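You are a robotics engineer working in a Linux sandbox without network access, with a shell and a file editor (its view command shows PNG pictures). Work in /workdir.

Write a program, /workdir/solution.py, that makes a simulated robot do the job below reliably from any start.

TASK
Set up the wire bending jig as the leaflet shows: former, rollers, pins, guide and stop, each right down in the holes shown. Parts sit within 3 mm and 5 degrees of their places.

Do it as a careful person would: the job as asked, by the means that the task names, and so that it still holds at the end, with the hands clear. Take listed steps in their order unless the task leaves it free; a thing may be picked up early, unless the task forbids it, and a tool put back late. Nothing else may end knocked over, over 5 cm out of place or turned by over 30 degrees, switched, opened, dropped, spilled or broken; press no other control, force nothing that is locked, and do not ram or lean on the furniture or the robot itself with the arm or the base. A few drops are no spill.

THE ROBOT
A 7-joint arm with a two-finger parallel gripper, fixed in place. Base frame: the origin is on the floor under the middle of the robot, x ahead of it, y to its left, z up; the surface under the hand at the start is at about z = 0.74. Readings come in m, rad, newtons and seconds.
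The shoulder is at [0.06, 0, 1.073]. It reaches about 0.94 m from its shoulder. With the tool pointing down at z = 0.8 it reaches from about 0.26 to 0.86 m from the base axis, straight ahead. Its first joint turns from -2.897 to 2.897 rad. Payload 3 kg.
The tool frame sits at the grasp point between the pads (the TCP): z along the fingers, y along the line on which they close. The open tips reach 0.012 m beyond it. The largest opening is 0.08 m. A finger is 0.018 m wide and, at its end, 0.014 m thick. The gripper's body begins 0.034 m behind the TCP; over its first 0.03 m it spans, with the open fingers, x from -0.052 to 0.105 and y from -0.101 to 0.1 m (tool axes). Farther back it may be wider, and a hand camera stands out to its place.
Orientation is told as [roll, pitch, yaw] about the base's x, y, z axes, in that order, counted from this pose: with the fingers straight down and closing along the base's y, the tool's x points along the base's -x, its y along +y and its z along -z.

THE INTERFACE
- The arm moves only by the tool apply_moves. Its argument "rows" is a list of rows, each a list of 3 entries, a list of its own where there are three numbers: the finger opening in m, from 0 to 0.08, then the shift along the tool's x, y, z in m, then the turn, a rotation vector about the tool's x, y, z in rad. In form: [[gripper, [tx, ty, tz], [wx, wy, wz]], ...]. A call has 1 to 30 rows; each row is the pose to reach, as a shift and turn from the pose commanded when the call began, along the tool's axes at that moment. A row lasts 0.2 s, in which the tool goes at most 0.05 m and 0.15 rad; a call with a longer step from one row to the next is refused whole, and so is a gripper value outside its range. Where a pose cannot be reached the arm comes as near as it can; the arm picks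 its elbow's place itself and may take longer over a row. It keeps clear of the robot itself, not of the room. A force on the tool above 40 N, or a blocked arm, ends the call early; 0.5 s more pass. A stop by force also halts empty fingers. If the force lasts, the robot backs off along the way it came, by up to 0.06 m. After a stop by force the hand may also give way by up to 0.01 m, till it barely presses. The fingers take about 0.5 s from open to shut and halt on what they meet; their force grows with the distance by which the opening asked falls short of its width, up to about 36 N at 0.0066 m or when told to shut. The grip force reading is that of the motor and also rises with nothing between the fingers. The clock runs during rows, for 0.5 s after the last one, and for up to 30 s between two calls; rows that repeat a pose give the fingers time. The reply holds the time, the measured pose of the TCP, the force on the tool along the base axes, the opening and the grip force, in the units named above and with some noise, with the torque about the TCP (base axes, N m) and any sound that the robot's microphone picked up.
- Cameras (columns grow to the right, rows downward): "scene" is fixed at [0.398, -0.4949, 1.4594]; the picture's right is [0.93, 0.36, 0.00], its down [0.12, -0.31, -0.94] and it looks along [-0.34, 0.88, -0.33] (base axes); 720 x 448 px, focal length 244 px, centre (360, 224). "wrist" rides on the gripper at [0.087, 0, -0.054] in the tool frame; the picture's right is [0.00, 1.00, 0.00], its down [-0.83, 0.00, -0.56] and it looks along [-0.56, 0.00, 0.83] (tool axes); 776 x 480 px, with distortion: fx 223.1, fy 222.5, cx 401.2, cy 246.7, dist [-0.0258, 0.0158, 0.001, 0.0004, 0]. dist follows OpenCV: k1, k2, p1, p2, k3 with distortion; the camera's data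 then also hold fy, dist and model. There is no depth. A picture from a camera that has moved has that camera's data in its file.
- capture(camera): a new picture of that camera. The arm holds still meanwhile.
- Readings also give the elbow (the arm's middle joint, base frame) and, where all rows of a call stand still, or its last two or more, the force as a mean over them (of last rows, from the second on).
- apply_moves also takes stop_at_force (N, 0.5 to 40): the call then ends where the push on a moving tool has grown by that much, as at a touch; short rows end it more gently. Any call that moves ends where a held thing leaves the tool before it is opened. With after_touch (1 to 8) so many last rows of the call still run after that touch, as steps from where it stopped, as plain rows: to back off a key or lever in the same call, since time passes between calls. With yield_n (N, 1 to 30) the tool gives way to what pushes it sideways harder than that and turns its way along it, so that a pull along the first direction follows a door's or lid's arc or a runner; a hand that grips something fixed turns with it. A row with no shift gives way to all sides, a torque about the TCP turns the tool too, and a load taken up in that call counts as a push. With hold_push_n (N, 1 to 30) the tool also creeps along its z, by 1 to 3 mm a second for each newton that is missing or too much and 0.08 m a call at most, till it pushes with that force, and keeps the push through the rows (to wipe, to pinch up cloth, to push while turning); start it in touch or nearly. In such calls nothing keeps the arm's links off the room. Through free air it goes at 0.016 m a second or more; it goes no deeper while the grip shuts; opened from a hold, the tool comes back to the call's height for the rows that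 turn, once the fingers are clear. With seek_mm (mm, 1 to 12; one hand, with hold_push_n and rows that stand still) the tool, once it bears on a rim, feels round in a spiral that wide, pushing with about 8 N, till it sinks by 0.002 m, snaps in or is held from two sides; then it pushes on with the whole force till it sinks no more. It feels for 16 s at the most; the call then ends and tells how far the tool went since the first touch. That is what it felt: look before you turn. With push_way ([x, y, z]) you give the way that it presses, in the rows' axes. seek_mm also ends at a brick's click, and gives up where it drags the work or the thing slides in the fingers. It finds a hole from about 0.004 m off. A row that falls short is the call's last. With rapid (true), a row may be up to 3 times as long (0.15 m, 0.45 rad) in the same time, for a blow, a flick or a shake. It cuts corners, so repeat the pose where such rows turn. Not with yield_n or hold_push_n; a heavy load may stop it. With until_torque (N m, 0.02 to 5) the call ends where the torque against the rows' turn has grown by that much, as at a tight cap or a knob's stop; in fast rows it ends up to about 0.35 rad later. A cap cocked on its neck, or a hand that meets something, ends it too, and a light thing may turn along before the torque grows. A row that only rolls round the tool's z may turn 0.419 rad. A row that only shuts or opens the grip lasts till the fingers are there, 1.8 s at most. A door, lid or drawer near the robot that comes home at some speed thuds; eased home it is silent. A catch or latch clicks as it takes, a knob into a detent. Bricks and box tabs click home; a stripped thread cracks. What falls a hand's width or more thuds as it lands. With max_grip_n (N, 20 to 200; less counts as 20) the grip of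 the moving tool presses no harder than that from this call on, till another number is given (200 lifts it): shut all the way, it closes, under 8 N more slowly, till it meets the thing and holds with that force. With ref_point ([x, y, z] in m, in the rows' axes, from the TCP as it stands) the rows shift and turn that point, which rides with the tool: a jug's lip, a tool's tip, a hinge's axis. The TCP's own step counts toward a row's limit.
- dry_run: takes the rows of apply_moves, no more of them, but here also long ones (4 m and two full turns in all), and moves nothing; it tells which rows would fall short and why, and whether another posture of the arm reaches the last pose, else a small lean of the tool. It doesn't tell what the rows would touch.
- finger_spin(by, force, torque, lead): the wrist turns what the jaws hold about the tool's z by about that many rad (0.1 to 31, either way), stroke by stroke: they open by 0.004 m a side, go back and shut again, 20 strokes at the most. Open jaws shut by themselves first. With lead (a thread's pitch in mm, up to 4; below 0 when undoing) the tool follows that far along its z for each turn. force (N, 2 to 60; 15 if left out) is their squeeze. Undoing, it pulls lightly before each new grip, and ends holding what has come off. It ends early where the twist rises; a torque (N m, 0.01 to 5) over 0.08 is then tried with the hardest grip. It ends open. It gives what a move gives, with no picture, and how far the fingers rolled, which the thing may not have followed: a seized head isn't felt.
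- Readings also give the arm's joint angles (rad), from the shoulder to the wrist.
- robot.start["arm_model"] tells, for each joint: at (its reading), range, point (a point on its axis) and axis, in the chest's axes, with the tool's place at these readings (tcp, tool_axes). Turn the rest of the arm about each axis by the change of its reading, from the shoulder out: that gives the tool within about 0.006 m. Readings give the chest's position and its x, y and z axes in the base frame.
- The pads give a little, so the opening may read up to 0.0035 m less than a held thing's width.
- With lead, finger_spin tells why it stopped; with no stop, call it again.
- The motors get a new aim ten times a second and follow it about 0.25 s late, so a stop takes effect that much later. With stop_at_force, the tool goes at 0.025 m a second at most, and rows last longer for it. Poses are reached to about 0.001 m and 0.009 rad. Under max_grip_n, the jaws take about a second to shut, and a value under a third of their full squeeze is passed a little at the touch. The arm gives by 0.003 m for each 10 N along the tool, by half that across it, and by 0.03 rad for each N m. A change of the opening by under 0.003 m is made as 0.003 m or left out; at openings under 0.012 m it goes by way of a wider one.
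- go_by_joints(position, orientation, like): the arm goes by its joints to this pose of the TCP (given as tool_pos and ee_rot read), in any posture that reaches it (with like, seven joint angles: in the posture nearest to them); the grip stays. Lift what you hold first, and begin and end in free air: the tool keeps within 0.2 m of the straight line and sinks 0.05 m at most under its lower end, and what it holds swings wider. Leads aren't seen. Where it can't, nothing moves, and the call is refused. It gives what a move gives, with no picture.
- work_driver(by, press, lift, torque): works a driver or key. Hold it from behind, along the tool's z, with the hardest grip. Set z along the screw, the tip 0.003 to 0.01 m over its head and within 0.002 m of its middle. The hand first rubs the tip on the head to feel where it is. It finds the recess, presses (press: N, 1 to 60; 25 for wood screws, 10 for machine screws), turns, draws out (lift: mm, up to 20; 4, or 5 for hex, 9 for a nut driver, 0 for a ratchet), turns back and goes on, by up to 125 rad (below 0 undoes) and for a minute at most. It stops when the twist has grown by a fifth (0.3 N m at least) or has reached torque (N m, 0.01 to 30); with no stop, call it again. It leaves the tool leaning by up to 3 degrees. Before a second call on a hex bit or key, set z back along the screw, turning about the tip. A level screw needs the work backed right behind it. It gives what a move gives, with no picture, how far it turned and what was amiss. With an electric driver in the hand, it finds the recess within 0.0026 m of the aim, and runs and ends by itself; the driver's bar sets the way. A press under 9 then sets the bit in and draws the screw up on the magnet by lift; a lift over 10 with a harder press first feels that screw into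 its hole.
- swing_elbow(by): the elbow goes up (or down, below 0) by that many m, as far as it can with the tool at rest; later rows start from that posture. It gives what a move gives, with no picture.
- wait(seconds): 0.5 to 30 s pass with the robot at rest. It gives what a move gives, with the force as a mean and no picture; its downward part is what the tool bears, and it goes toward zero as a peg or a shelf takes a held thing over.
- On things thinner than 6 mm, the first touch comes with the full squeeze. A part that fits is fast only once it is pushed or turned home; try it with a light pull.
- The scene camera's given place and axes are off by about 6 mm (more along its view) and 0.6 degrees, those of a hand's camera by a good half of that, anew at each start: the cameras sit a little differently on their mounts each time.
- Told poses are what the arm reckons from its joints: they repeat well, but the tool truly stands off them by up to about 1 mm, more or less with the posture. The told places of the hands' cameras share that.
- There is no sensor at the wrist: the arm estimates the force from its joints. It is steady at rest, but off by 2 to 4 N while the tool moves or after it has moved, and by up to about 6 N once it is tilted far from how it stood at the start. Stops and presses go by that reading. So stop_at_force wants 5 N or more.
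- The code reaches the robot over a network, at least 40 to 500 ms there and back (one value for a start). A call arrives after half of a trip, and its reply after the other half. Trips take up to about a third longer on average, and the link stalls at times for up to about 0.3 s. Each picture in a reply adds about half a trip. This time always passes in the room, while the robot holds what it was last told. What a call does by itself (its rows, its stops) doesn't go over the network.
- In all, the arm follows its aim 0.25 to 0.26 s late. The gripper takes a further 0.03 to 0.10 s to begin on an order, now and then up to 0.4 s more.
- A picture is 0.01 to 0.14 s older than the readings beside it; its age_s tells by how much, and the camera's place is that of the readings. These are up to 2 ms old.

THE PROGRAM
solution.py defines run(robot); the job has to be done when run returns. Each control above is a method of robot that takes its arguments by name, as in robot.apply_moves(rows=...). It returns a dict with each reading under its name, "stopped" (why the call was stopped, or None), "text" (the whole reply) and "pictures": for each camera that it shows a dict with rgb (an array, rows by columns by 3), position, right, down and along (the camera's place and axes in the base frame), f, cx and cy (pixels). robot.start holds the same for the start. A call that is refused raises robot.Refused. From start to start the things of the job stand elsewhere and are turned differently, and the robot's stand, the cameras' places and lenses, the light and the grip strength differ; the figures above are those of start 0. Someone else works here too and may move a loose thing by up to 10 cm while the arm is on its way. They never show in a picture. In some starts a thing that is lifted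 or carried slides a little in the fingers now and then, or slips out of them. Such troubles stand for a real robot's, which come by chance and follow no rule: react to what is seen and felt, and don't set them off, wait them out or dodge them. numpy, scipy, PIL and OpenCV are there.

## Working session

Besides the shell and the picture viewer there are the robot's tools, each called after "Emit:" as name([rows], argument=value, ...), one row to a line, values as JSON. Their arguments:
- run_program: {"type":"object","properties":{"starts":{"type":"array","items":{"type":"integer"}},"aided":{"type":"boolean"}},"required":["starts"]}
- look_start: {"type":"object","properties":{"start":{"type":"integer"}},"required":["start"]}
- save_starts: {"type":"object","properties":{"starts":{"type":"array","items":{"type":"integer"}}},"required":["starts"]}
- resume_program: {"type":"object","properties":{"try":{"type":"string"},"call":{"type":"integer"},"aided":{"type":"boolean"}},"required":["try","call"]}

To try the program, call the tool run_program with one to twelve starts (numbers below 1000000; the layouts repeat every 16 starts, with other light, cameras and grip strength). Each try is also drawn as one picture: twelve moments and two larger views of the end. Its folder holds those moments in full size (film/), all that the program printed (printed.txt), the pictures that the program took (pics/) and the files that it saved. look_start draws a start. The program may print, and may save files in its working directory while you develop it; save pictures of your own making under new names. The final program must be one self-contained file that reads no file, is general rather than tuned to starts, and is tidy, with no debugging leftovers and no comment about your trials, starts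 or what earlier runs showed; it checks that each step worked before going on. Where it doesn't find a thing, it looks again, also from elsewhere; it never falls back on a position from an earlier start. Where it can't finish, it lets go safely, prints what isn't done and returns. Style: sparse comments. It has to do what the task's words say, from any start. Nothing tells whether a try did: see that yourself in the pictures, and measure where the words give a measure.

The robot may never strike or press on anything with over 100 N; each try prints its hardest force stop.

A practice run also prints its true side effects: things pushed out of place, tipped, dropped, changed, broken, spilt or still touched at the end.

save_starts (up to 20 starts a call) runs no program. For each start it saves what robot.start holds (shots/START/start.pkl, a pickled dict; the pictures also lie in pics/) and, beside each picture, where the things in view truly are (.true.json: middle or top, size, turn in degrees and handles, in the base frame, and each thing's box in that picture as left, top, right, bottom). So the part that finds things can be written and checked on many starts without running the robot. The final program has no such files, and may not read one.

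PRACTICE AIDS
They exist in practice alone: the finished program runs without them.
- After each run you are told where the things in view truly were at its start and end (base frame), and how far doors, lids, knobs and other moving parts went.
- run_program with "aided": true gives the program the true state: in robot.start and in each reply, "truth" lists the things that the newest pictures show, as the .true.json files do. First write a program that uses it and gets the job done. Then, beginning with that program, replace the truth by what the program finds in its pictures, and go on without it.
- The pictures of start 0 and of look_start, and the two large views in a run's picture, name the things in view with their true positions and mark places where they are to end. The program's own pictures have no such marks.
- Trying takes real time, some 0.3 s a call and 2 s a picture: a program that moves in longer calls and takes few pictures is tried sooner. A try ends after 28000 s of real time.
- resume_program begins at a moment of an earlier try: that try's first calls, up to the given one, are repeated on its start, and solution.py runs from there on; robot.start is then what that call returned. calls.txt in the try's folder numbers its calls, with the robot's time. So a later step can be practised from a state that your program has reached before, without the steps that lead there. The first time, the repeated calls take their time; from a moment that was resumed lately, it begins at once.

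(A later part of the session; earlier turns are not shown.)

```bash
cd /workdir && cat dev/src/10_head.py dev/src/20_view.py dev/src/30_plate.py
```

```text
"""Sets up the wire bending jig: former, rollers, pins, guide and stop."""
import collections
import functools
import itertools
import math

import cv2
import numpy as np
from scipy import ndimage
from scipy.optimize import least_squares
from scipy.spatial import cKDTree
from scipy.spatial.transform import Rotation

MM = 0.001
UP = np.array([0.0, 0.0, 1.0])
TOOL_DOWN = np.diag([-1.0, 1.0, -1.0])
AMPLE = 12 * MM


class Retry(Exception):
    """A step did not work out, but the job can go on after a new look."""


# ---------------------------------------------------------------- geometry

def rot(vector):
    return Rotation.from_rotvec(vector).as_matrix()


def rotvec(matrix):
    return Rotation.from_matrix(matrix).as_rotvec()


def rot_x(angle):
    return rot([angle, 0, 0])


def rot_y(angle):
    return rot([0, angle, 0])


def rot_z(angle):
    return rot([0, 0, angle])


def pose(turn=None, place=None):
    out = np.eye(4)
    if turn is not None:
        out[:3, :3] = turn
    if place is not None:
        out[:3, 3] = place
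    return out


def inverse(T):
    return pose(T[:3, :3].T, -T[:3, :3].T @ T[:3, 3])


def moved(T, points):
    return np.asarray(points) @ T[:3, :3].T + T[:3, 3]


def shifted(T, by):
    return pose(T[:3, :3], T[:3, 3] + by)


def between(A, B, share):
    turn = rot(share * rotvec(B[:3, :3] @ A[:3, :3].T))
    return pose(turn @ A[:3, :3], A[:3, 3] + share * (B[:3, 3] - A[:3, 3]))


def apart(A, B):
    return np.linalg.norm(A[:3, 3] - B[:3, 3]), np.linalg.norm(rotvec(A[:3, :3].T @ B[:3, :3]))


def unit(vector):
    return vector / np.maximum(np.linalg.norm(vector, axis=-1, keepdims=True), 1e-12)


def turn_onto(a, b):
    axis = np.cross(a, b)
    if np.linalg.norm(axis) < 1e-9:
        return np.eye(3) if a @ b > 0 else rot(math.pi * unit(np.cross(a, [0.6, 0.8, 0.01])))
    return rot(unit(axis) * math.atan2(np.linalg.norm(axis), a @ b))


def tilt_of(T):
    return math.acos(np.clip(T[2, 2], -1, 1))


def disc(radius):
    size = 2 * int(radius) + 1
    return cv2.getStructuringElement(cv2.MORPH_ELLIPSE, (size, size))


class Box:
    """A box about a frame's origin. spare is the room that it wants round itself when it moves."""

    def __init__(self, frame, half, spare=0.0):
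        self.frame, self.half, self.spare = frame, np.array(half, float), spare

    @property
    def top(self):
        return self.frame[2, 3] + np.abs(self.frame[2, :3]) @ self.half

    def placed(self, T):
        return Box(T @ self.frame, self.half, self.spare)

    def cuts(self, origin, points, grow=0.0):
        """Whether the lines from origin to the points pass through the box."""
        back = inverse(self.frame)
        start = moved(back, origin)
        way = moved(back, points) - start
        way = np.where(np.abs(way) < 1e-12, 1e-12, way)
        a, b = (-self.half - grow - start) / way, (self.half + grow - start) / way
        enter, leave = np.minimum(a, b).max(-1), np.maximum(a, b).min(-1)
        return (enter < leave) & (leave > 0) & (enter < 1)

    def depth(self, points):
        return (self.half - np.abs(moved(inverse(self.frame), points))).min(-1)

    def holds(self, points, grow=0.0):
        return self.depth(points) >= -grow

    def lies_under(self, points, grow=0.0):
        return (np.abs(moved(inverse(self.frame), points)) <= self.half + grow)[..., :2].all(-1)


def box_between(low, high, frame=None, spare=0.0):
    low, high = np.array(low, float), np.array(high, float)
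    return Box((np.eye(4) if frame is None else frame) @ pose(None, (low + high) / 2), (high - low) / 2, spare)


def box_mm(low, high, spare, frame=None):
    return box_between(np.array(low) * MM, np.array(high) * MM, frame, spare * MM)


def box_gaps(relative, half, other_half):
    """Gaps between pairs of boxes by their separating axes; relative is the other's frame in the first's."""
    R, t = relative[:, :3, :3], relative[:, :3, 3]
    A = np.abs(R)
    faces = np.abs(t) - half - np.einsum("nij,nj->ni", A, other_half)
    other_faces = np.abs(np.einsum("nij,ni->nj", R, t)) - other_half - np.einsum("nij,ni->nj", A, half)
    b, c = [1, 2, 0], [2, 0, 1]
    edges = (np.abs(t[:, c, None] * R[:, b] - t[:, b, None] * R[:, c])
             - half[:, b, None] * A[:, c] - half[:, c, None] * A[:, b]
             - other_half[:, None, b] * A[:, :, c] - other_half[:, None, c] * A[:, :, b])
    edges = np.where(A < 0.999, edges / np.sqrt(np.maximum(1 - R ** 2, 1e-6)), -1)
    return np.max([faces.max(1), other_faces.max(1), edges.max((1, 2))], 0)


def slack(frames, boxes, obstacles):
    """For each frame, the room that the boxes on it have beyond their spare, up to AMPLE."""
    frames = np.reshape(frames, (-1, 4, 4))
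    least = np.full(len(frames), AMPLE)
    if not (len(frames) and obstacles):
        return least
    backs = np.array([inverse(box.frame) for box in obstacles])
    halves = np.array([box.half for box in obstacles])
    for box in boxes:
        placed = frames @ box.frame
        middles = np.einsum("oij,nj->noi", backs[:, :3], placed[:, :, 3])
        away = np.linalg.norm(np.maximum(np.abs(middles) - halves, 0), axis=-1)
        k, near = np.nonzero(away < np.linalg.norm(box.half) + box.spare + AMPLE)
        if len(k):
            gaps = box_gaps(backs[near] @ placed[k], halves[near], np.tile(box.half, (len(k), 1)))
            np.minimum.at(least, k, gaps - box.spare)
    return least


def finger_boxes(opening):
    half = opening / 2 / MM
    right = [box_mm([-9, half, -6], [9, half + 14.5, 12], 1.5),
             box_mm([-10, -3.5, -23], [10, 3.5, 0], 2, pose(rot_x(0.62), np.array([0, half + 11.5, -5]) * MM)),
             box_mm([-10.5, half + 13, -36], [10.5, half + 28, -23], 2.5)]
    return right + [box.placed(pose(rot_z(math.pi))) for box in right]


PALM = [box_mm([-20, -102, -62], [20, 102, -34], 4), box_mm([-30, -102, -115], [30, 102, -62], 4)]
HAND_BODY = PALM + [box_mm([-53, -17, -84], [-20, 17, -45], 4),
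                    box_mm([-14, -15, -26], [14, 15, 1], 5, pose(rot_y(-0.597), np.array([84, 0, -54]) * MM)),
                    box_mm([30, -7, -100], [80, 7, -68], 5),
                    box_mm([-44, -92, -160], [44, 44, -112], 6),
                    box_mm([-50, -50, -290], [50, 50, -160], 8)]


# ---------------------------------------------------------------- cameras

MATERIALS = ["unseen", "other", "orange", "brass", "green", "blue", "red", "wood", "bench", "paper"]


def sample(image, uv):
    """Values of the image at pixel positions of any array shape."""
    flat = np.asarray(uv, np.float32).reshape(-1, 2)
    count = len(flat)
    grid = np.zeros((max(1, math.ceil(count / 1024)) * 1024, 2), np.float32)
    grid[:count] = np.clip(flat, -50, 5000)
    out = cv2.remap(image, grid.reshape(-1, 1024, 2), None, cv2.INTER_LINEAR, borderMode=cv2.BORDER_REPLICATE)
    return out.reshape((-1,) + image.shape[2:])[:count].reshape(np.shape(uv)[:-1] + image.shape[2:])


def chroma(colour):
    return np.log((colour[..., ::2] + 4) / (colour[..., 1:2] + 4))


def ramp(value, zero, one):
    return np.clip((value - zero) / (one - zero), 0, 1)


class Mount:
    """The hand camera: its told place on the tool, how far it truly sits off that, its colour cast."""

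    def __init__(self, told):
        self.told = told
        self.grey = np.zeros(2, np.float32)
        self.bench = np.zeros(2, np.float32)
        self.error = np.zeros(6)
        self.doubt = 6 * MM
        self.masks = {}

    def offset(self):
        return pose(rot(self.error[3:]), self.error[:3])

    def settle(self, error):
        self.error, self.doubt, self.masks = error, 1.2 * MM, {}


def camera_frame(picture):
    u, _, vt = np.linalg.svd(np.array([picture["right"], picture["down"], picture["along"]], float).T)
    return pose(u @ vt, picture["position"])


class View:
    def __init__(self, picture, mount, opening):
        self.rgb = np.ascontiguousarray(picture["rgb"][..., :3])
        self.image = self.rgb.astype(np.float32)
        self.told = camera_frame(picture)
        self.mount, self.opening = mount, opening
        self.tool = self.told @ inverse(mount.told)
        self.focal = np.array([picture["f"], picture.get("fy", picture["f"])], float)
        self.centre = np.array([picture["cx"], picture["cy"]], float)
        self.dist = np.array(picture.get("dist", np.zeros(5)), float)
        self.nudge = np.eye(4)
        self.colours = self.classed = None

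    @property
    def frame(self):
        return self.told @ self.mount.offset() @ self.nudge

    def project(self, points, frame=None):
        local = moved(inverse(self.frame if frame is None else frame), points)
        depth = np.maximum(local[..., 2], 1e-3)
        x, y = np.clip(local[..., 0] / depth, -3, 3), np.clip(local[..., 1] / depth, -3, 3)
        k1, k2, p1, p2, k3 = self.dist
        r = x * x + y * y
        gain = 1 + r * (k1 + r * (k2 + r * k3))
        u = x * gain + 2 * p1 * x * y + p2 * (r + 2 * x * x)
        v = y * gain + p1 * (r + 2 * y * y) + 2 * p2 * x * y
        return np.stack([u, v], -1) * self.focal + self.centre

    def rays(self, uv):
        matrix = np.array([[self.focal[0], 0, self.centre[0]], [0, self.focal[1], self.centre[1]], [0, 0, 1]])
        flat = cv2.undistortPoints(np.asarray(uv, float).reshape(-1, 1, 2), matrix, self.dist)[:, 0]
        return unit(np.column_stack([flat, np.ones(len(flat))])) @ self.frame[:3, :3].T

    def onto_level(self, uv, height):
        eye, rays = self.frame[:3, 3], self.rays(uv)
        return eye + rays * ((height - eye[2]) / np.minimum(rays[:, 2], -1e-3))[:, None]

    @property
    def free(self):
        """Pixels that the hand does not cover."""
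        key = round(self.opening / (2 * MM))
        if key not in self.mount.masks:
            rows, columns = self.rgb.shape[:2]
            uv = np.stack(np.meshgrid(np.arange(0, columns, 2) + 0.5, np.arange(0, rows, 2) + 0.5), -1)
            eye = self.frame[:3, 3]
            ends = eye + 0.3 * self.rays(uv)
            covered = np.zeros(len(ends), bool)
            for box in finger_boxes(self.opening) + PALM:
                covered |= box.placed(self.tool).cuts(eye, ends, self.mount.doubt + MM)
            free = cv2.resize((~covered).reshape(uv.shape[:2]).astype(np.uint8), (columns, rows),
                              interpolation=cv2.INTER_NEAREST)
            free[:3], free[-3:], free[:, :3], free[:, -3:] = 0, 0, 0, 0
            self.mount.masks[key] = free
        return self.mount.masks[key]

    def colour(self, name):
        """How much each pixel looks like that material, from 0 to 1."""
        if self.colours is None:
            smooth = cv2.GaussianBlur(self.image, (0, 0), 0.8)
            red, blue = np.moveaxis(chroma(smooth) - self.mount.grey, -1, 0)
            off_red, off_blue = red - self.mount.bench[0], blue - self.mount.bench[1]
            hue = -blue / np.maximum(red, 0.05)
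            shade = ramp(smooth[..., 1], 100, 50)
            veil = cv2.GaussianBlur(off_blue - off_red, (0, 0), 1.5)
            found = {
                "orange": ramp(red - 0.06 * shade, 0.46, 0.6) * ramp(hue, 0.45, 0.65) * ramp(hue, 2.4, 1.9),
                "brass": ramp(blue + 0.14 * shade, -0.44, -0.68) * ramp(hue, 1.75, 2.35) * ramp(red, 0.02, 0.14),
                "green": ramp(red, -0.12, -0.36) * ramp(blue, -0.1, -0.3),
                "blue": ramp(blue - red, 0.2, 0.55) * ramp(blue, -0.02, 0.12),
                "red": ramp(red, 0.45, 0.68) * ramp(hue, 0.65, 0.45),
                "wood": ramp(off_red, 0.05, 0.11) * ramp(red, 0.56, 0.46) * ramp(hue, 2.3, 1.7) * ramp(hue, 0.3, 0.45),
                "bench": (ramp(np.abs(off_red), 0.085, 0.055) * ramp(veil, 0.09, 0.04)
                          * ramp(off_blue + 0.12 * shade, -0.36, -0.24)),
                "paper": ramp(np.hypot(red - 0.05, blue + 0.04), 0.15, 0.09),
            }
            self.colours = {key: (255 * value).astype(np.uint8) for key, value in found.items()}
        return self.colours[name]

    @property
    def labels(self):
        """Each pixel's material as its number in MATERIALS."""
        if self.classed is None:
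            levels = np.array([np.full_like(self.free, 110)] + [self.colour(name) for name in MATERIALS[2:]])
            self.classed = (levels.argmax(0) + 1).astype(np.uint8) * self.free
        return self.classed

    def lookup(self, image, uv):
        rows, columns = image.shape[:2]
        return image[np.clip(np.rint(uv[..., 1]), 0, rows - 1).astype(int),
                     np.clip(np.rint(uv[..., 0]), 0, columns - 1).astype(int)]

    def shows(self, points):
        return self.lookup(self.free, self.project(points)) > 0


# ---------------------------------------------------------------- the plate

PITCH = 25 * MM
HOLE_RADIUS = 5 * MM
PLATE_THICKNESS = 20.5 * MM
BENCH_GUESS = 0.74
HOLES = np.array([[(column - 4) * PITCH, (2 - row) * PITCH, 0] for column in range(9) for row in range(5)])
PAINTED_BOW = np.array([[-93, 6, 0], [-93, -6, 0], [-90, 14, 0], [-90, -14, 0], [-62, 34, 0], [-62, -34, 0],
                        [-83, 25, 0], [-83, -25, 0], [-38, 34, 0], [-38, -34, 0]]) * MM


def level_grid(low, high, step, height):
    xs, ys = np.arange(low[0], high[0], step), np.arange(low[1], high[1], step)
    return np.stack(np.meshgrid(xs, ys, [height], indexing="ij"), -1)[:, :, 0]


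def dark_spots(view, height):
    """Hole-sized dark spots on the level at that height."""
    eye = view.frame[:3, 3]
    step = 1.25 * MM
    grid = level_grid(eye[:2] - 0.55, eye[:2] + 0.55, step, height)
    uv = view.project(grid)
    grey = np.log(sample(view.image, uv).mean(-1) + 8)
    seen = cv2.erode(view.lookup(view.free, uv), disc(6))
    smooth = cv2.GaussianBlur(grey, (0, 0), 1.2)
    depth = (cv2.morphologyEx(smooth, cv2.MORPH_CLOSE, disc(6)) - smooth) * seen
    depth = cv2.GaussianBlur(depth, (0, 0), 1.5)
    peaks = (depth == cv2.dilate(depth, disc(7))) & (depth > 0.15)
    return grid[peaks]


def find_plate(view):
    """The plate's frame as this one picture shows it, and how many holes bear it out."""
    height = BENCH_GUESS + PLATE_THICKNESS
    spots = dark_spots(view, height)[:, :2]
    gaps = np.linalg.norm(spots[:, None] - spots[None], axis=-1)
    near = np.abs(gaps - PITCH) < 3.5 * MM
    best, most = None, 0
    for seed in np.argsort(-near.sum(1))[:40]:
        if near[seed].sum() < 3:
            break
        ways = spots[near[seed]] - spots[seed]
        yaw = np.angle(np.exp(4j * np.arctan2(ways[:, 1], ways[:, 0])).sum()) / 4
        affine = np.vstack([PITCH * rot_z(yaw)[:2, :2].T, spots[seed]])
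        for reach in (1.5, 2.5, 4.5, 8.5):
            cells = (spots - affine[2]) @ np.linalg.pinv(affine[:2])
            whole = np.rint(cells)
            good = (np.abs(cells - whole).max(1) < 0.16) & (np.abs(cells).max(1) < reach)
            design = np.column_stack([whole[good], np.ones(good.sum())])
            if np.linalg.matrix_rank(design) == 3:
                affine = np.linalg.lstsq(design, spots[good], rcond=None)[0]
        if np.abs(np.linalg.svd(affine[:2])[1] / PITCH - 1).max() > 0.15:
            continue
        for long_axis, half in enumerate(([4, 2], [2, 4])):
            for middle in np.ndindex(9, 9):
                middle = np.array(middle) - 4
                count = (np.abs(whole[good] - middle) <= half).all(1).sum()
                if count > most:
                    way = affine[long_axis]
                    most = count
                    best = pose(rot_z(math.atan2(way[1], way[0])), [*(middle @ affine[:2] + affine[2]), height])
    return best, most


def measure_holes(view, plate, coarse=False):
    """Which holes show clearly in the view, and the pixels of their middles."""
    centres = moved(plate, HOLES)
    angles = np.arange(24) * math.pi / 12
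    ways = np.column_stack([np.cos(angles), np.sin(angles), 0 * angles])
    grey = view.image.mean(-1)
    if coarse:
        span = np.arange(-15, 16) * 0.75 * MM
        shifts = np.stack(np.meshgrid(span, span, [0.0]), -1).reshape(-1, 3)
        rings = [np.log(sample(grey, view.project(centres[:, None, None] + shifts[:, None] + r * ways[::3])) + 8)
                 for r in (3 * MM, 7.5 * MM)]
        contrast = np.minimum(rings[1] - rings[0], 0.6).mean(-1) * view.shows(centres)[:, None]
        centres = centres + shifts[contrast.sum(0).argmax()]
    radii = np.arange(2, 8.1, 0.25) * MM
    for _ in range(3):
        profile = sample(grey, view.project(centres[:, None, None] + ways[:, None] * radii[:, None]))
        slope = ndimage.gaussian_filter1d(profile, 2, axis=-1, order=1, mode="nearest")
        weight = np.maximum(slope - 0.5 * slope.max(-1, keepdims=True), 0) + 1e-9
        edge = (weight * radii).sum(-1) / weight.sum(-1)
        outside, inside = profile[..., -3:].mean(-1), profile[..., :3].mean(-1)
        level = np.median(outside, -1, keepdims=True)
        usable = (outside > 1.2 * inside + 2) & (np.abs(profile.max(-1) / (level + 1) - 1) < 0.3)
        design = np.column_stack([ways[:, :2], np.ones(len(ways))])
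        trust = usable + 1e-6
        for _ in range(4):
            normal = np.einsum("ha,ai,aj->hij", trust, design, design)
            fit = np.linalg.solve(normal, np.einsum("ha,ai,ha->hi", trust, design, edge)[..., None])[..., 0]
            miss = edge - fit @ design.T
            trust = usable / (1 + (miss / (0.3 * MM)) ** 2) + 1e-6
        centres = centres + np.column_stack([np.clip(fit[:, :2], -2 * MM, 2 * MM), np.zeros(len(fit))])
    clear = ((usable & (np.abs(miss) < 0.5 * MM)).sum(1) >= 17) & (np.abs(fit[:, 2] - HOLE_RADIUS) < 0.9 * MM)
    clear &= view.shows(centres[:, None] + 7 * MM * ways[::3]).all(1)
    return np.flatnonzero(clear), view.project(centres[clear])


def calibrate(views, plate, mount, height_doubt):
    """Fits the camera's mounting error and the plate's frame to the holes seen from several sides."""
    def frame_of(values):
        return pose(rot_z(values[3]), values[:3])

    def misses(values):
        offset = pose(rot(values[7:10]), values[4:7])
        holes = moved(frame_of(values), HOLES)
        out = [[(values[2] - height) / height_doubt], values[4:7] / (4 * MM), values[7:10] / 0.008, values[10:] / wobble]
        for view, (which, uv), nudge in zip(views, seen, values[10:].reshape(-1, 6)):
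            frame = view.told @ offset @ pose(rot(nudge[3:]), nudge[:3])
            out.append((view.project(holes[which], frame) - uv).ravel() / 0.25)
        return np.concatenate(out)

    height = plate[2, 3]
    wobble = np.tile([0.25 * MM] * 3 + [0.001] * 3, len(views))
    values = np.concatenate([plate[:3, 3], [math.atan2(plate[1, 0], plate[0, 0])], mount.error, 0 * wobble])
    for coarse in (True, False):
        seen = [measure_holes(view, plate, coarse) for view in views]
        if sum(len(which) >= 12 for which, _ in seen) < 3:
            raise Retry("too few of the plate's holes are in view")
        fit = least_squares(misses, values, loss="linear" if coarse else "soft_l1", f_scale=2, x_scale=MM)
        values, plate = fit.x, frame_of(fit.x)
        mount.settle(values[4:10])
    if np.median(np.abs(fit.fun)) > 2:
        raise Retry("the pictures of the plate do not agree")
    paint = [0.0, 0.0]
    for view in views:
        for k, frame in enumerate((plate, plate @ pose(rot_z(math.pi)))):
            points = moved(frame, PAINTED_BOW)[:, None] + np.array([[0, 0, 0], [4, 4, 0], [-4, -4, 0]]) * MM
            grey = np.log(sample(view.image, view.project(points)).mean(-1) + 8)
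            paint[k] += ((grey[:, 0] - grey[:, 1:].max(1)) * view.shows(points).all(1)).clip(0, 0.5).sum()
    return plate if paint[0] >= paint[1] else plate @ pose(rot_z(math.pi))


def align(view, plate):
    """Corrects the view's place by the holes that it shows."""
    def misses(values):
        frame = told @ pose(rot(values[3:]), values[:3])
        return np.concatenate([(view.project(holes, frame) - uv).ravel() / 0.25, values[:3] / (0.5 * MM), values[3:] / 0.002])

    told = view.frame
    which, uv = measure_holes(view, plate)
    holes = moved(plate, HOLES[which])
    if len(which) >= 6:
        values = least_squares(misses, np.zeros(6), loss="soft_l1", f_scale=2, x_scale=MM).x
        view.nudge = pose(rot(values[3:]), values[:3])
    dbg('align', len(which), view.nudge[:3, 3] * 1000, rotvec(view.nudge[:3, :3]))  #D


def learn_colours(views, plate, mount):
    """Takes the plate as grey, and what mostly lies round it as the bench's colour."""
    def median(points):
        return np.median(np.concatenate([chroma(sample(view.image, view.project(points)))[view.shows(points)]
                                         for view in views]), 0)

    around = level_grid([-0.15, -0.15], [0.15, 0.1], 5 * MM, -PLATE_THICKNESS).reshape(-1, 3)
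    around = around[(np.abs(around[:, 0]) > 0.135) | (np.abs(around[:, 1]) > 0.09)]
    mount.grey = median(moved(plate, HOLES + [PITCH / 2, PITCH / 2, 0]))
    mount.bench = median(moved(plate, around)) - mount.grey
```

```bash
cd /workdir && cat dev/src/40_parts.py dev/src/45_fit.py
```

```text
# ---------------------------------------------------------------- the parts

PEG_LENGTH = 13.5 * MM
PEG_RADIUS = 4.4 * MM


def circle(radius, x=0.0, sides=32):
    angles = np.arange(sides) * 2 * math.pi / sides
    return np.column_stack([x + radius * np.cos(angles), radius * np.sin(angles)])


def oblong(x0, x1, half):
    return np.array([[x0, -half], [x1, -half], [x1, half], [x0, half]], float)


class Piece:
    """A convex outline (mm) drawn out between two heights over the part's underside."""

    def __init__(self, outline, bottom, top, colour):
        self.outline, self.bottom, self.top, self.colour = outline * MM, bottom * MM, top * MM, colour
        self.corners = np.vstack([np.column_stack([self.outline, np.full(len(outline), z)])
                                  for z in (self.bottom, self.top)])
        edges = np.roll(self.outline, -1, 0) - self.outline
        self.normals = unit(edges[:, ::-1] * [1, -1])
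        self.offsets = (self.normals * self.outline).sum(1)

    def distance(self, points):
        side = (points[..., :2] @ self.normals.T - self.offsets).max(-1)
        return np.maximum(side, np.maximum(self.bottom - points[..., 2], points[..., 2] - self.top))

    def boxes(self):
        """Boxes that together enclose the piece."""
        low, high = self.outline.min(0), self.outline.max(0)
        if np.ptp(self.offsets) > 0.1 * MM:
            return [box_between([*low, self.bottom], [*high, self.top], spare=2 * MM)]
        radius = self.offsets[0]
        return [box_between([-radius, -0.58 * radius, self.bottom], [radius, 0.58 * radius, self.top],
                            pose(rot_z(k * math.pi / 3), [*(low + high) / 2, 0]), 2 * MM) for k in range(3)]

    def skin(self, step):
        ring = np.vstack([a + np.outer(np.linspace(0, 1, math.ceil(np.linalg.norm(b - a) / step), False), b - a)
                          for a, b in zip(self.outline, np.roll(self.outline, -1, 0))])
        flat = level_grid(self.outline.min(0), self.outline.max(0), step, 0).reshape(-1, 3)
        flat = flat[(flat[:, :2] @ self.normals.T < self.offsets).all(1)]
        heights = np.linspace(self.bottom, self.top, math.ceil((self.top - self.bottom) / step) + 1)
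        return np.vstack([np.column_stack([ring, np.full(len(ring), z)]) for z in heights]
                         + [flat + self.bottom * UP, flat + self.top * UP])


class Kind:
    def __init__(self, name, colour, pieces, pegs, symmetry, places):
        self.name, self.colour, self.symmetry = name, colour, symmetry
        self.pegs = np.array([[x * MM, 0, 0] for x in pegs])
        self.pieces = pieces + [Piece(circle(PEG_RADIUS / MM, x, 12), -PEG_LENGTH / MM, 0, "steel") for x in pegs]
        self.places = [pose(rot_z(math.radians(turn)), [u * MM, v * MM, 0]) for u, v, turn in places]
        self.painted = np.vstack([piece.corners for piece in pieces if piece.colour == colour])
        self.corners = np.vstack([piece.corners for piece in self.pieces])
        self.middle = (self.painted.min(0) + self.painted.max(0)) / 2
        self.radius = np.linalg.norm(self.painted - self.middle, axis=1).max()
        self.top = self.corners[:, 2].max()
        self.boxes = [box for piece in self.pieces for box in piece.boxes()]
        self.skin = np.vstack([piece.skin(3.5 * MM) for piece in self.pieces])

    def distance(self, points):
        return np.min([piece.distance(points) for piece in self.pieces], 0)

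    def alike(self, T, step=15):
        """The poses in which the part looks the same."""
        angles = {"round": range(0, 360, step), "twofold": (0, 180), "none": (0,)}[self.symmetry]
        return [T @ pose(rot_z(math.radians(angle))) for angle in angles]

    def nearest_alike(self, T, near):
        if self.symmetry == "round":
            return pose(turn_onto(near[:3, 2], T[:3, 2]) @ near[:3, :3], T[:3, 3])
        return min(self.alike(T), key=lambda option: apart(option, near)[1])


BOW = np.array([[-30.5, 0], [-29.8, -7.5], [-28, -14.5], [-25.2, -21], [-21.7, -26.3], [-18, -30.3], [-15, -31.9],
                [-12, -32.3], [21.8, -32.3]])

# Places: along the plate, across it (mm from its middle hole) and the turn, as the leaflet's top view shows them.
FORMER = Kind("former", "orange", [Piece(np.vstack([BOW, BOW[:0:-1] * [1, -1]]), 0.4, 12.6, "orange"),
                                   Piece(circle(10.8), 12.6, 34, "black")], (-12.5, 12.5), "none", [(-62.5, 0, 0)])
ROLLER = Kind("roller", "brass", [Piece(circle(15.3), 0.2, 14.4, "brass"), Piece(circle(7.85), 14.4, 34.2, "brass")],
              (0,), "round", [(-25, 50, 0), (-25, -50, 0)])
PIN = Kind("pin", "green", [Piece(circle(7.3), -0.3, 34.3, "green")], (0,), "round", [(25, 25, 0), (25, -25, 0)])
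GUIDE = Kind("guide", "blue", [Piece(oblong(-21.7, 21.7, 9.6), -0.4, 4, "blue"),
                               Piece(oblong(-21.7, -3.2, 9.6), 4, 28.8, "blue"),
                               Piece(oblong(3.2, 21.7, 9.6), 4, 28.8, "blue")],
             (-12.5, 12.5), "twofold", [(75, 37.5, 90)])
STOP = Kind("stop", "red", [Piece(oblong(-21.7, 21.7, 9.6), 0, 28.8, "red")],
            (-12.5, 12.5), "twofold", [(100, -37.5, 90)])
KINDS = [FORMER, ROLLER, PIN, GUIDE, STOP]


# ---------------------------------------------------------------- fitting a part to pictures

def outlines(kind, T, view):
    """Each piece's outline in the picture as (piece, points, pixels), the farthest piece first."""
    eye = moved(inverse(T), view.frame[:3, 3])[2]
    out = []
    for piece in sorted(kind.pieces, key=lambda piece: -max(piece.bottom - eye, eye - piece.top, 0)):
        points = moved(T, piece.corners)
        uv = view.project(points)
        hull = cv2.convexHull(uv.astype(np.float32), returnPoints=False)[:, 0]
        out.append((piece, points[hull], uv[hull]))
    return out


def depth_inside(polygon, uv):
    normals = unit((np.roll(polygon, -1, 0) - polygon)[:, ::-1] * [1, -1])
    return ((normals * polygon).sum(1) - uv @ normals.T).min(-1)


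def unhidden(view, points, blockers):
    seen = view.shows(points)
    eye = view.frame[:3, 3]
    for box in blockers:
        seen &= ~box.cuts(eye, points + 1.5 * MM * unit(eye - points), -0.3 * MM)
    return seen


def contour(kind, T, view, blockers, spacing=2.0):
    """Points on the edge of the part's coloured area, their pixels and outward normals."""
    shapes = outlines(kind, T, view)
    found = []
    for k, (piece, points, uv) in enumerate(shapes):
        if piece.colour == "steel" or len(uv) < 3:
            continue
        edges = np.roll(uv, -1, 0) - uv
        lengths = np.linalg.norm(edges, axis=1) + 1e-9
        ends = np.cumsum(lengths)
        at = np.arange(spacing / 2, ends[-1], spacing)
        side = np.searchsorted(ends, at)
        share = (1 - (ends[side] - at) / lengths[side])[:, None]
        spots = points[side] + share * (np.roll(points, -1, 0) - points)[side]
        pixels = view.project(spots)
        normals = unit(edges[side, ::-1] * [1, -1])
        own = piece.colour == kind.colour
        keep = np.ones(len(spots), bool)
        for j, (other, _, polygon) in enumerate(shapes):
            if j == k or len(polygon) < 3:
                continue
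            if own and (other.colour == kind.colour or j > k):
                keep &= depth_inside(polygon, pixels + 3 * normals) < -0.5
                keep &= depth_inside(polygon, pixels) < -0.5
            elif not own and other.colour == kind.colour:
                keep &= (depth_inside(polygon, pixels + 3 * normals) > 1) & (j < k)
        found.append((spots[keep], pixels[keep], normals[keep] * (1 if own else -1)))
    if not found:
        return np.zeros((0, 3)), np.zeros((0, 2)), np.zeros((0, 2))
    spots, pixels, normals = (np.vstack(column) for column in zip(*found))
    keep = unhidden(view, spots, blockers)
    return spots[keep], pixels[keep], normals[keep]


def find_edges(kind, view, pixels, normals, reach):
    """How far along each normal the colour's edge truly lies (pixels), and how clear it is."""
    steps = np.arange(-2 * (reach + 4), 2 * (reach + 4) + 1) / 2
    lines = pixels[:, None] + normals[:, None] * steps[:, None]
    known = view.lookup(view.free, lines) > 0
    level = sample(view.colour(kind.colour), lines) / 255.0
    fall = -ndimage.correlate1d(level, np.sign(np.arange(-6, 7)) / 6, axis=1, mode="nearest")
    fall *= ndimage.minimum_filter1d(known, 9, axis=1) & (np.abs(steps) <= reach)
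    best = (fall * (1 - 0.3 * (steps / reach) ** 2)).argmax(1)
    clear = ramp(fall[np.arange(len(best)), best], 0.25, 0.6)
    if reach > 3:
        return steps[best], clear
    slope = ndimage.gaussian_filter1d(sample(view.image, lines), 1.2, axis=1, order=1, mode="nearest")
    slope = np.linalg.norm(slope, axis=-1)
    at = steps[best]
    for width in (1.5, 1.2):
        weight = slope ** 3 * np.exp(-0.5 * ((steps - at[:, None]) / width) ** 2) + 1e-9
        at = (weight * steps).sum(1) / weight.sum(1)
    return at, clear * ramp(np.abs(at - steps[best]), 2.5, 1.5)


def refine(kind, T, views, blockers, reaches=(8, 5, 3, 3), prior=None):
    """Moves the part until its outline lies on the pictures' edges.

    prior is (pose, weights): a pose to stay near and a 6 x 6 matrix that weighs its shift and turn.
    Gives the pose and the share of the outline that found its edge."""
    agree = 0.0
    for reach in reaches:
        centre = moved(T, kind.middle)
        rows, misses, weights = [], [], []
        for view in views:
            spots, pixels, normals = contour(kind, T, view, blockers)
            if len(spots):
                miss, clear = find_edges(kind, view, pixels, normals, reach)
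                nudged = view.project(spots[:, None] + np.eye(3) * 1e-4) - pixels[:, None]
                pull = (nudged * normals[:, None]).sum(-1) / 1e-4
                rows.append(np.hstack([pull, np.cross(spots - centre, pull)]))
                misses.append(miss)
                weights.append(clear)
        if not rows:
            return T, 0.0
        rows, misses, weights = np.vstack(rows), np.concatenate(misses), np.concatenate(weights)
        stiff, pulled = np.diag([1e5] * 3 + [30.0] * 3), np.zeros(6)
        if prior is not None:
            near = kind.nearest_alike(prior[0], T)
            gap = np.concatenate([moved(near, kind.middle) - centre, rotvec(near[:3, :3] @ T[:3, :3].T)])
            stiff, pulled = stiff + prior[1], prior[1] @ gap
        step = np.zeros(6)
        for scale in (reach, reach / 2, max(0.4, reach / 6), max(0.4, reach / 6)):
            trust = weights / (1 + ((misses - rows @ step) / scale) ** 2)
            step = np.linalg.solve((rows.T * trust) @ rows + stiff, (rows.T * trust) @ misses + pulled)
        turn = rot(step[3:])
        T = pose(turn @ T[:3, :3], centre + step[:3] + turn @ (T[:3, 3] - centre))
        agree = np.mean((weights > 0.3) & (np.abs(misses - rows @ step) < 1.0))
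    return T, agree


def overlap(kind, T, view, blockers):
    """Pixel counts: foreseen in the part's colour, of those truly so, and of that colour just outside."""
    shapes = outlines(kind, T, view)
    corners = np.vstack([uv for _, _, uv in shapes])
    low = np.maximum(corners.min(0) - 8, 0).astype(int)
    high = np.minimum(corners.max(0) + 9, view.rgb.shape[1::-1]).astype(int)
    if (high - low < 3).any():
        return np.zeros(3)
    window = np.s_[low[1]:high[1], low[0]:high[0]]
    own = np.zeros(high[::-1] - low[::-1], np.uint8)
    for piece, _, uv in shapes:
        cv2.fillConvexPoly(own, np.rint((uv - low) * 16).astype(np.int32), int(piece.colour == kind.colour), shift=4)
    known = view.free[window] > 0
    for other in KINDS:
        if other is not kind and {other, kind} != {FORMER, STOP}:
            known &= cv2.dilate(view.colour(other.colour)[window], disc(1)) < 160
    if blockers:
        points = moved(T, kind.skin)
        hidden = np.zeros_like(own)
        for u, v in view.project(points[~unhidden(view, points, blockers)]) - low:
            cv2.circle(hidden, (int(u), int(v)), 3, 1, -1)
    colour = view.colour(kind.colour)[window] / 255.0
    if blockers:
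        known &= (hidden == 0) | (colour > 0.5)
    inside = known & (cv2.erode(own, disc(1)) > 0)
    outside = known & (cv2.dilate(own, disc(6)) > 0) & (cv2.dilate(own, disc(1)) == 0)
    return np.array([inside.sum(), colour[inside].sum(), colour[outside].sum()])


def match(kind, T, views, blockers):
    """How well the part's foreseen area and the area of its colour agree, from 0 to 1."""
    foreseen, found, spilt = np.sum([overlap(kind, T, view, blockers) for view in views], 0)
    return found / (foreseen + spilt + 20)


def peg_evidence(kind, T, views, blockers):
    """Above 0 where something stands out at the pegs' places, below 0 where nothing does."""
    total = 0.0
    for view in views:
        bodies = [(piece, uv) for piece, _, uv in outlines(kind, T, view) if piece.colour != "steel" and len(uv) > 2]
        eye = view.frame[:3, 3]
        behind = moved(inverse(T), eye)[2] > 0
        for peg in kind.pegs:
            axis = moved(T, peg - np.outer([3, 5, 7, 9], UP) * MM)
            across = unit(np.cross(T[:3, 2], axis - eye))
            points = axis[:, None] + across[:, None] * np.array([-7, -6, -3, -1.5, 0, 1.5, 3, 6, 7])[:, None] * MM
            uv = view.project(points)
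            seen = unhidden(view, points, blockers).all(1)
            for _, polygon in bodies if behind else []:
                seen &= (depth_inside(polygon, uv) < -1).all(1)
            colour = np.log(sample(view.image, uv) + 10)
            flanks = np.stack([colour[:, :2].mean(1), colour[:, -2:].mean(1)], 1)
            change = colour[:, 2:-2, None] - flanks[:, None]
            shading = change.mean(-1, keepdims=True)
            contrast = (np.abs(shading[..., 0]) + 4 * np.abs(change - shading).max(-1)).min(-1).mean(-1)
            total += (np.minimum(contrast, 0.7) - 0.3)[seen].sum()
    return total / (4 * len(kind.pegs) * len(views))


def trial_turns(kind):
    if kind.symmetry == "round":
        heights = np.linspace(1, -1, 300)
        return np.array([rot_z(2.39996 * k) @ rot_y(math.acos(z)) for k, z in enumerate(heights)])
    return np.concatenate([Rotation.random(5000, random_state=0).as_matrix(),
                           [rot_z(math.radians(a)) @ rot_x(b * math.pi / 2) for a in range(0, 360, 10) for b in (0, 1)]])


def first_guesses(kind, centre, views, count):
    """Poses whose extent in sixteen directions of each picture fits the coloured patch at that place."""
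    angles = np.arange(16) * math.pi / 8
    ways = np.column_stack([np.cos(angles), np.sin(angles)])
    pulls, extents = [], []
    for view in views:
        pixel = view.project(centre)
        slope = (view.project(centre + np.eye(3) * MM) - pixel) / MM
        size = np.linalg.norm(slope, 2)
        rows, columns = np.nonzero((view.colour(kind.colour) > 128) & (view.free > 0))
        spots = np.column_stack([columns, rows])
        spots = spots[np.linalg.norm(spots - pixel, axis=1) < size * (kind.radius + 10 * MM)]
        if len(spots) < 12:
            continue
        patch = np.zeros(np.ptp(spots, axis=0) + 1, np.uint8)
        index = tuple((spots - spots.min(0)).T)
        patch[index] = 1
        groups = cv2.connectedComponents(cv2.dilate(patch, disc(2)))[1][index]
        closeness = np.exp(-(np.linalg.norm(spots - pixel, axis=1) / (0.6 * size * kind.radius)) ** 2)
        spots = spots[groups == np.bincount(groups, closeness).argmax()]
        reach = (spots - pixel) @ ways.T
        whole = view.lookup(view.free, spots[reach.argmax(0)] + 3 * ways) > 0
        pulls.append((ways @ slope.T)[whole] / size)
        extents.append((reach.max(0) + 0.5)[whole] / size)
    if not pulls:
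        return []
    pulls, extents = np.vstack(pulls), np.concatenate(extents)
    turns = trial_turns(kind)
    corners = (kind.painted - kind.middle).astype(np.float32)
    gaps = np.vstack([extents - ((pulls @ some).astype(np.float32) @ corners.T).max(-1)
                      for some in np.array_split(turns, 20)])
    shifts = gaps @ pulls @ np.linalg.inv(pulls.T @ pulls + 0.02 * np.eye(3))
    cost = np.abs(gaps - shifts @ pulls.T).mean(1)
    guesses = []
    for k in np.argsort(cost)[:400]:
        T = pose(turns[k], centre + shifts[k] - turns[k] @ kind.middle)
        if all(apart(kind.nearest_alike(T, other), other)[1] > 0.5 for other in guesses):
            guesses.append(T)
            if len(guesses) == count:
                break
    return guesses


def upended(kind, T):
    return T @ pose(None, kind.middle) @ pose(rot_x(math.pi)) @ pose(None, -kind.middle)


def trust(kind, T, axes, pivot, shifts, turns, sags=()):
    """A prior for refine: the part is at T, give or take shifts along the axes (mm), turns about the pivot, and sags."""
    lever = np.eye(6)
    lever[:3, 3:] = np.cross(moved(T, kind.middle) - pivot, np.eye(3))
    spread = lever @ np.kron(np.eye(2), axes) @ np.diag([*np.array(shifts) * MM, *turns])
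    doubt = spread @ spread.T
    for sag in sags:
        doubt[:3, :3] += np.outer(sag, sag)
    return T, np.linalg.inv(doubt)


def levelled(kind, T):
    """The pose set flat, if the part nearly rests on one of its faces."""
    up, centre = T[2, :3], moved(T, kind.middle)
    faces = [unit(up * [1, 1, 0]), UP, -UP] if kind.symmetry == "round" else [*np.eye(3), *-np.eye(3)]
    face = max(faces, key=lambda face: face @ up)
    if face @ up < math.cos(math.radians(7)):
        return None
    return pose(turn_onto(T[:3, :3] @ face, UP), centre) @ pose(None, -centre) @ T


def locate(kind, centre, views, blockers, scene, hints=(), count=8):
    """The part's likeliest pose near that place, and how well the pictures and the floor bear it out."""
    def rate(T, agree):
        points = moved(T, kind.skin)
        solid = points[(kind.skin[:, 2] >= 0) | (tilt_of(T) > 0.5)]
        sunk = max(scene.level - points[:, 2].min(), *(box.depth(solid).max() for box in scene.blocks)) - 2.5 * MM
        afloat = (points[:, 2] - scene.floor(points)).min() - 3 * MM
        buried = max([box.holds(points, -2 * MM).mean() for box in scene.leaflets] + [0])
        fit = match(kind, T, views, blockers) - 25 * max(sunk, afloat, 0) - 2 * buried - 0.8 * max(0.45 - agree, 0)
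        return fit + 0.15 * peg_evidence(kind, T, views, blockers), fit, T

    rough = [refine(kind, T, views, blockers, (8, 5, 4))[0]
             for T in list(hints) + first_guesses(kind, centre, views, count)]
    rough += [upended(kind, T) for T in rough if kind is not ROLLER]
    ranked = sorted((rate(T, 1) for T in rough), key=lambda entry: -entry[0])
    fine = [rate(*refine(kind, T, views, blockers, (4, 3, 3, 3))) for _, _, T in ranked[:3]]
    if not fine:
        return None, 0.0
    _, fit, T = max(fine, key=lambda entry: entry[0])
    flat = levelled(kind, T)
    if flat is not None:
        prior = trust(kind, flat, np.eye(3), moved(flat, kind.middle), (3, 3, 3), (1e-4, 1e-4, 0.1))
        T = refine(kind, flat, views, blockers, (4, 3, 3), prior)[0]
    return T, fit
```

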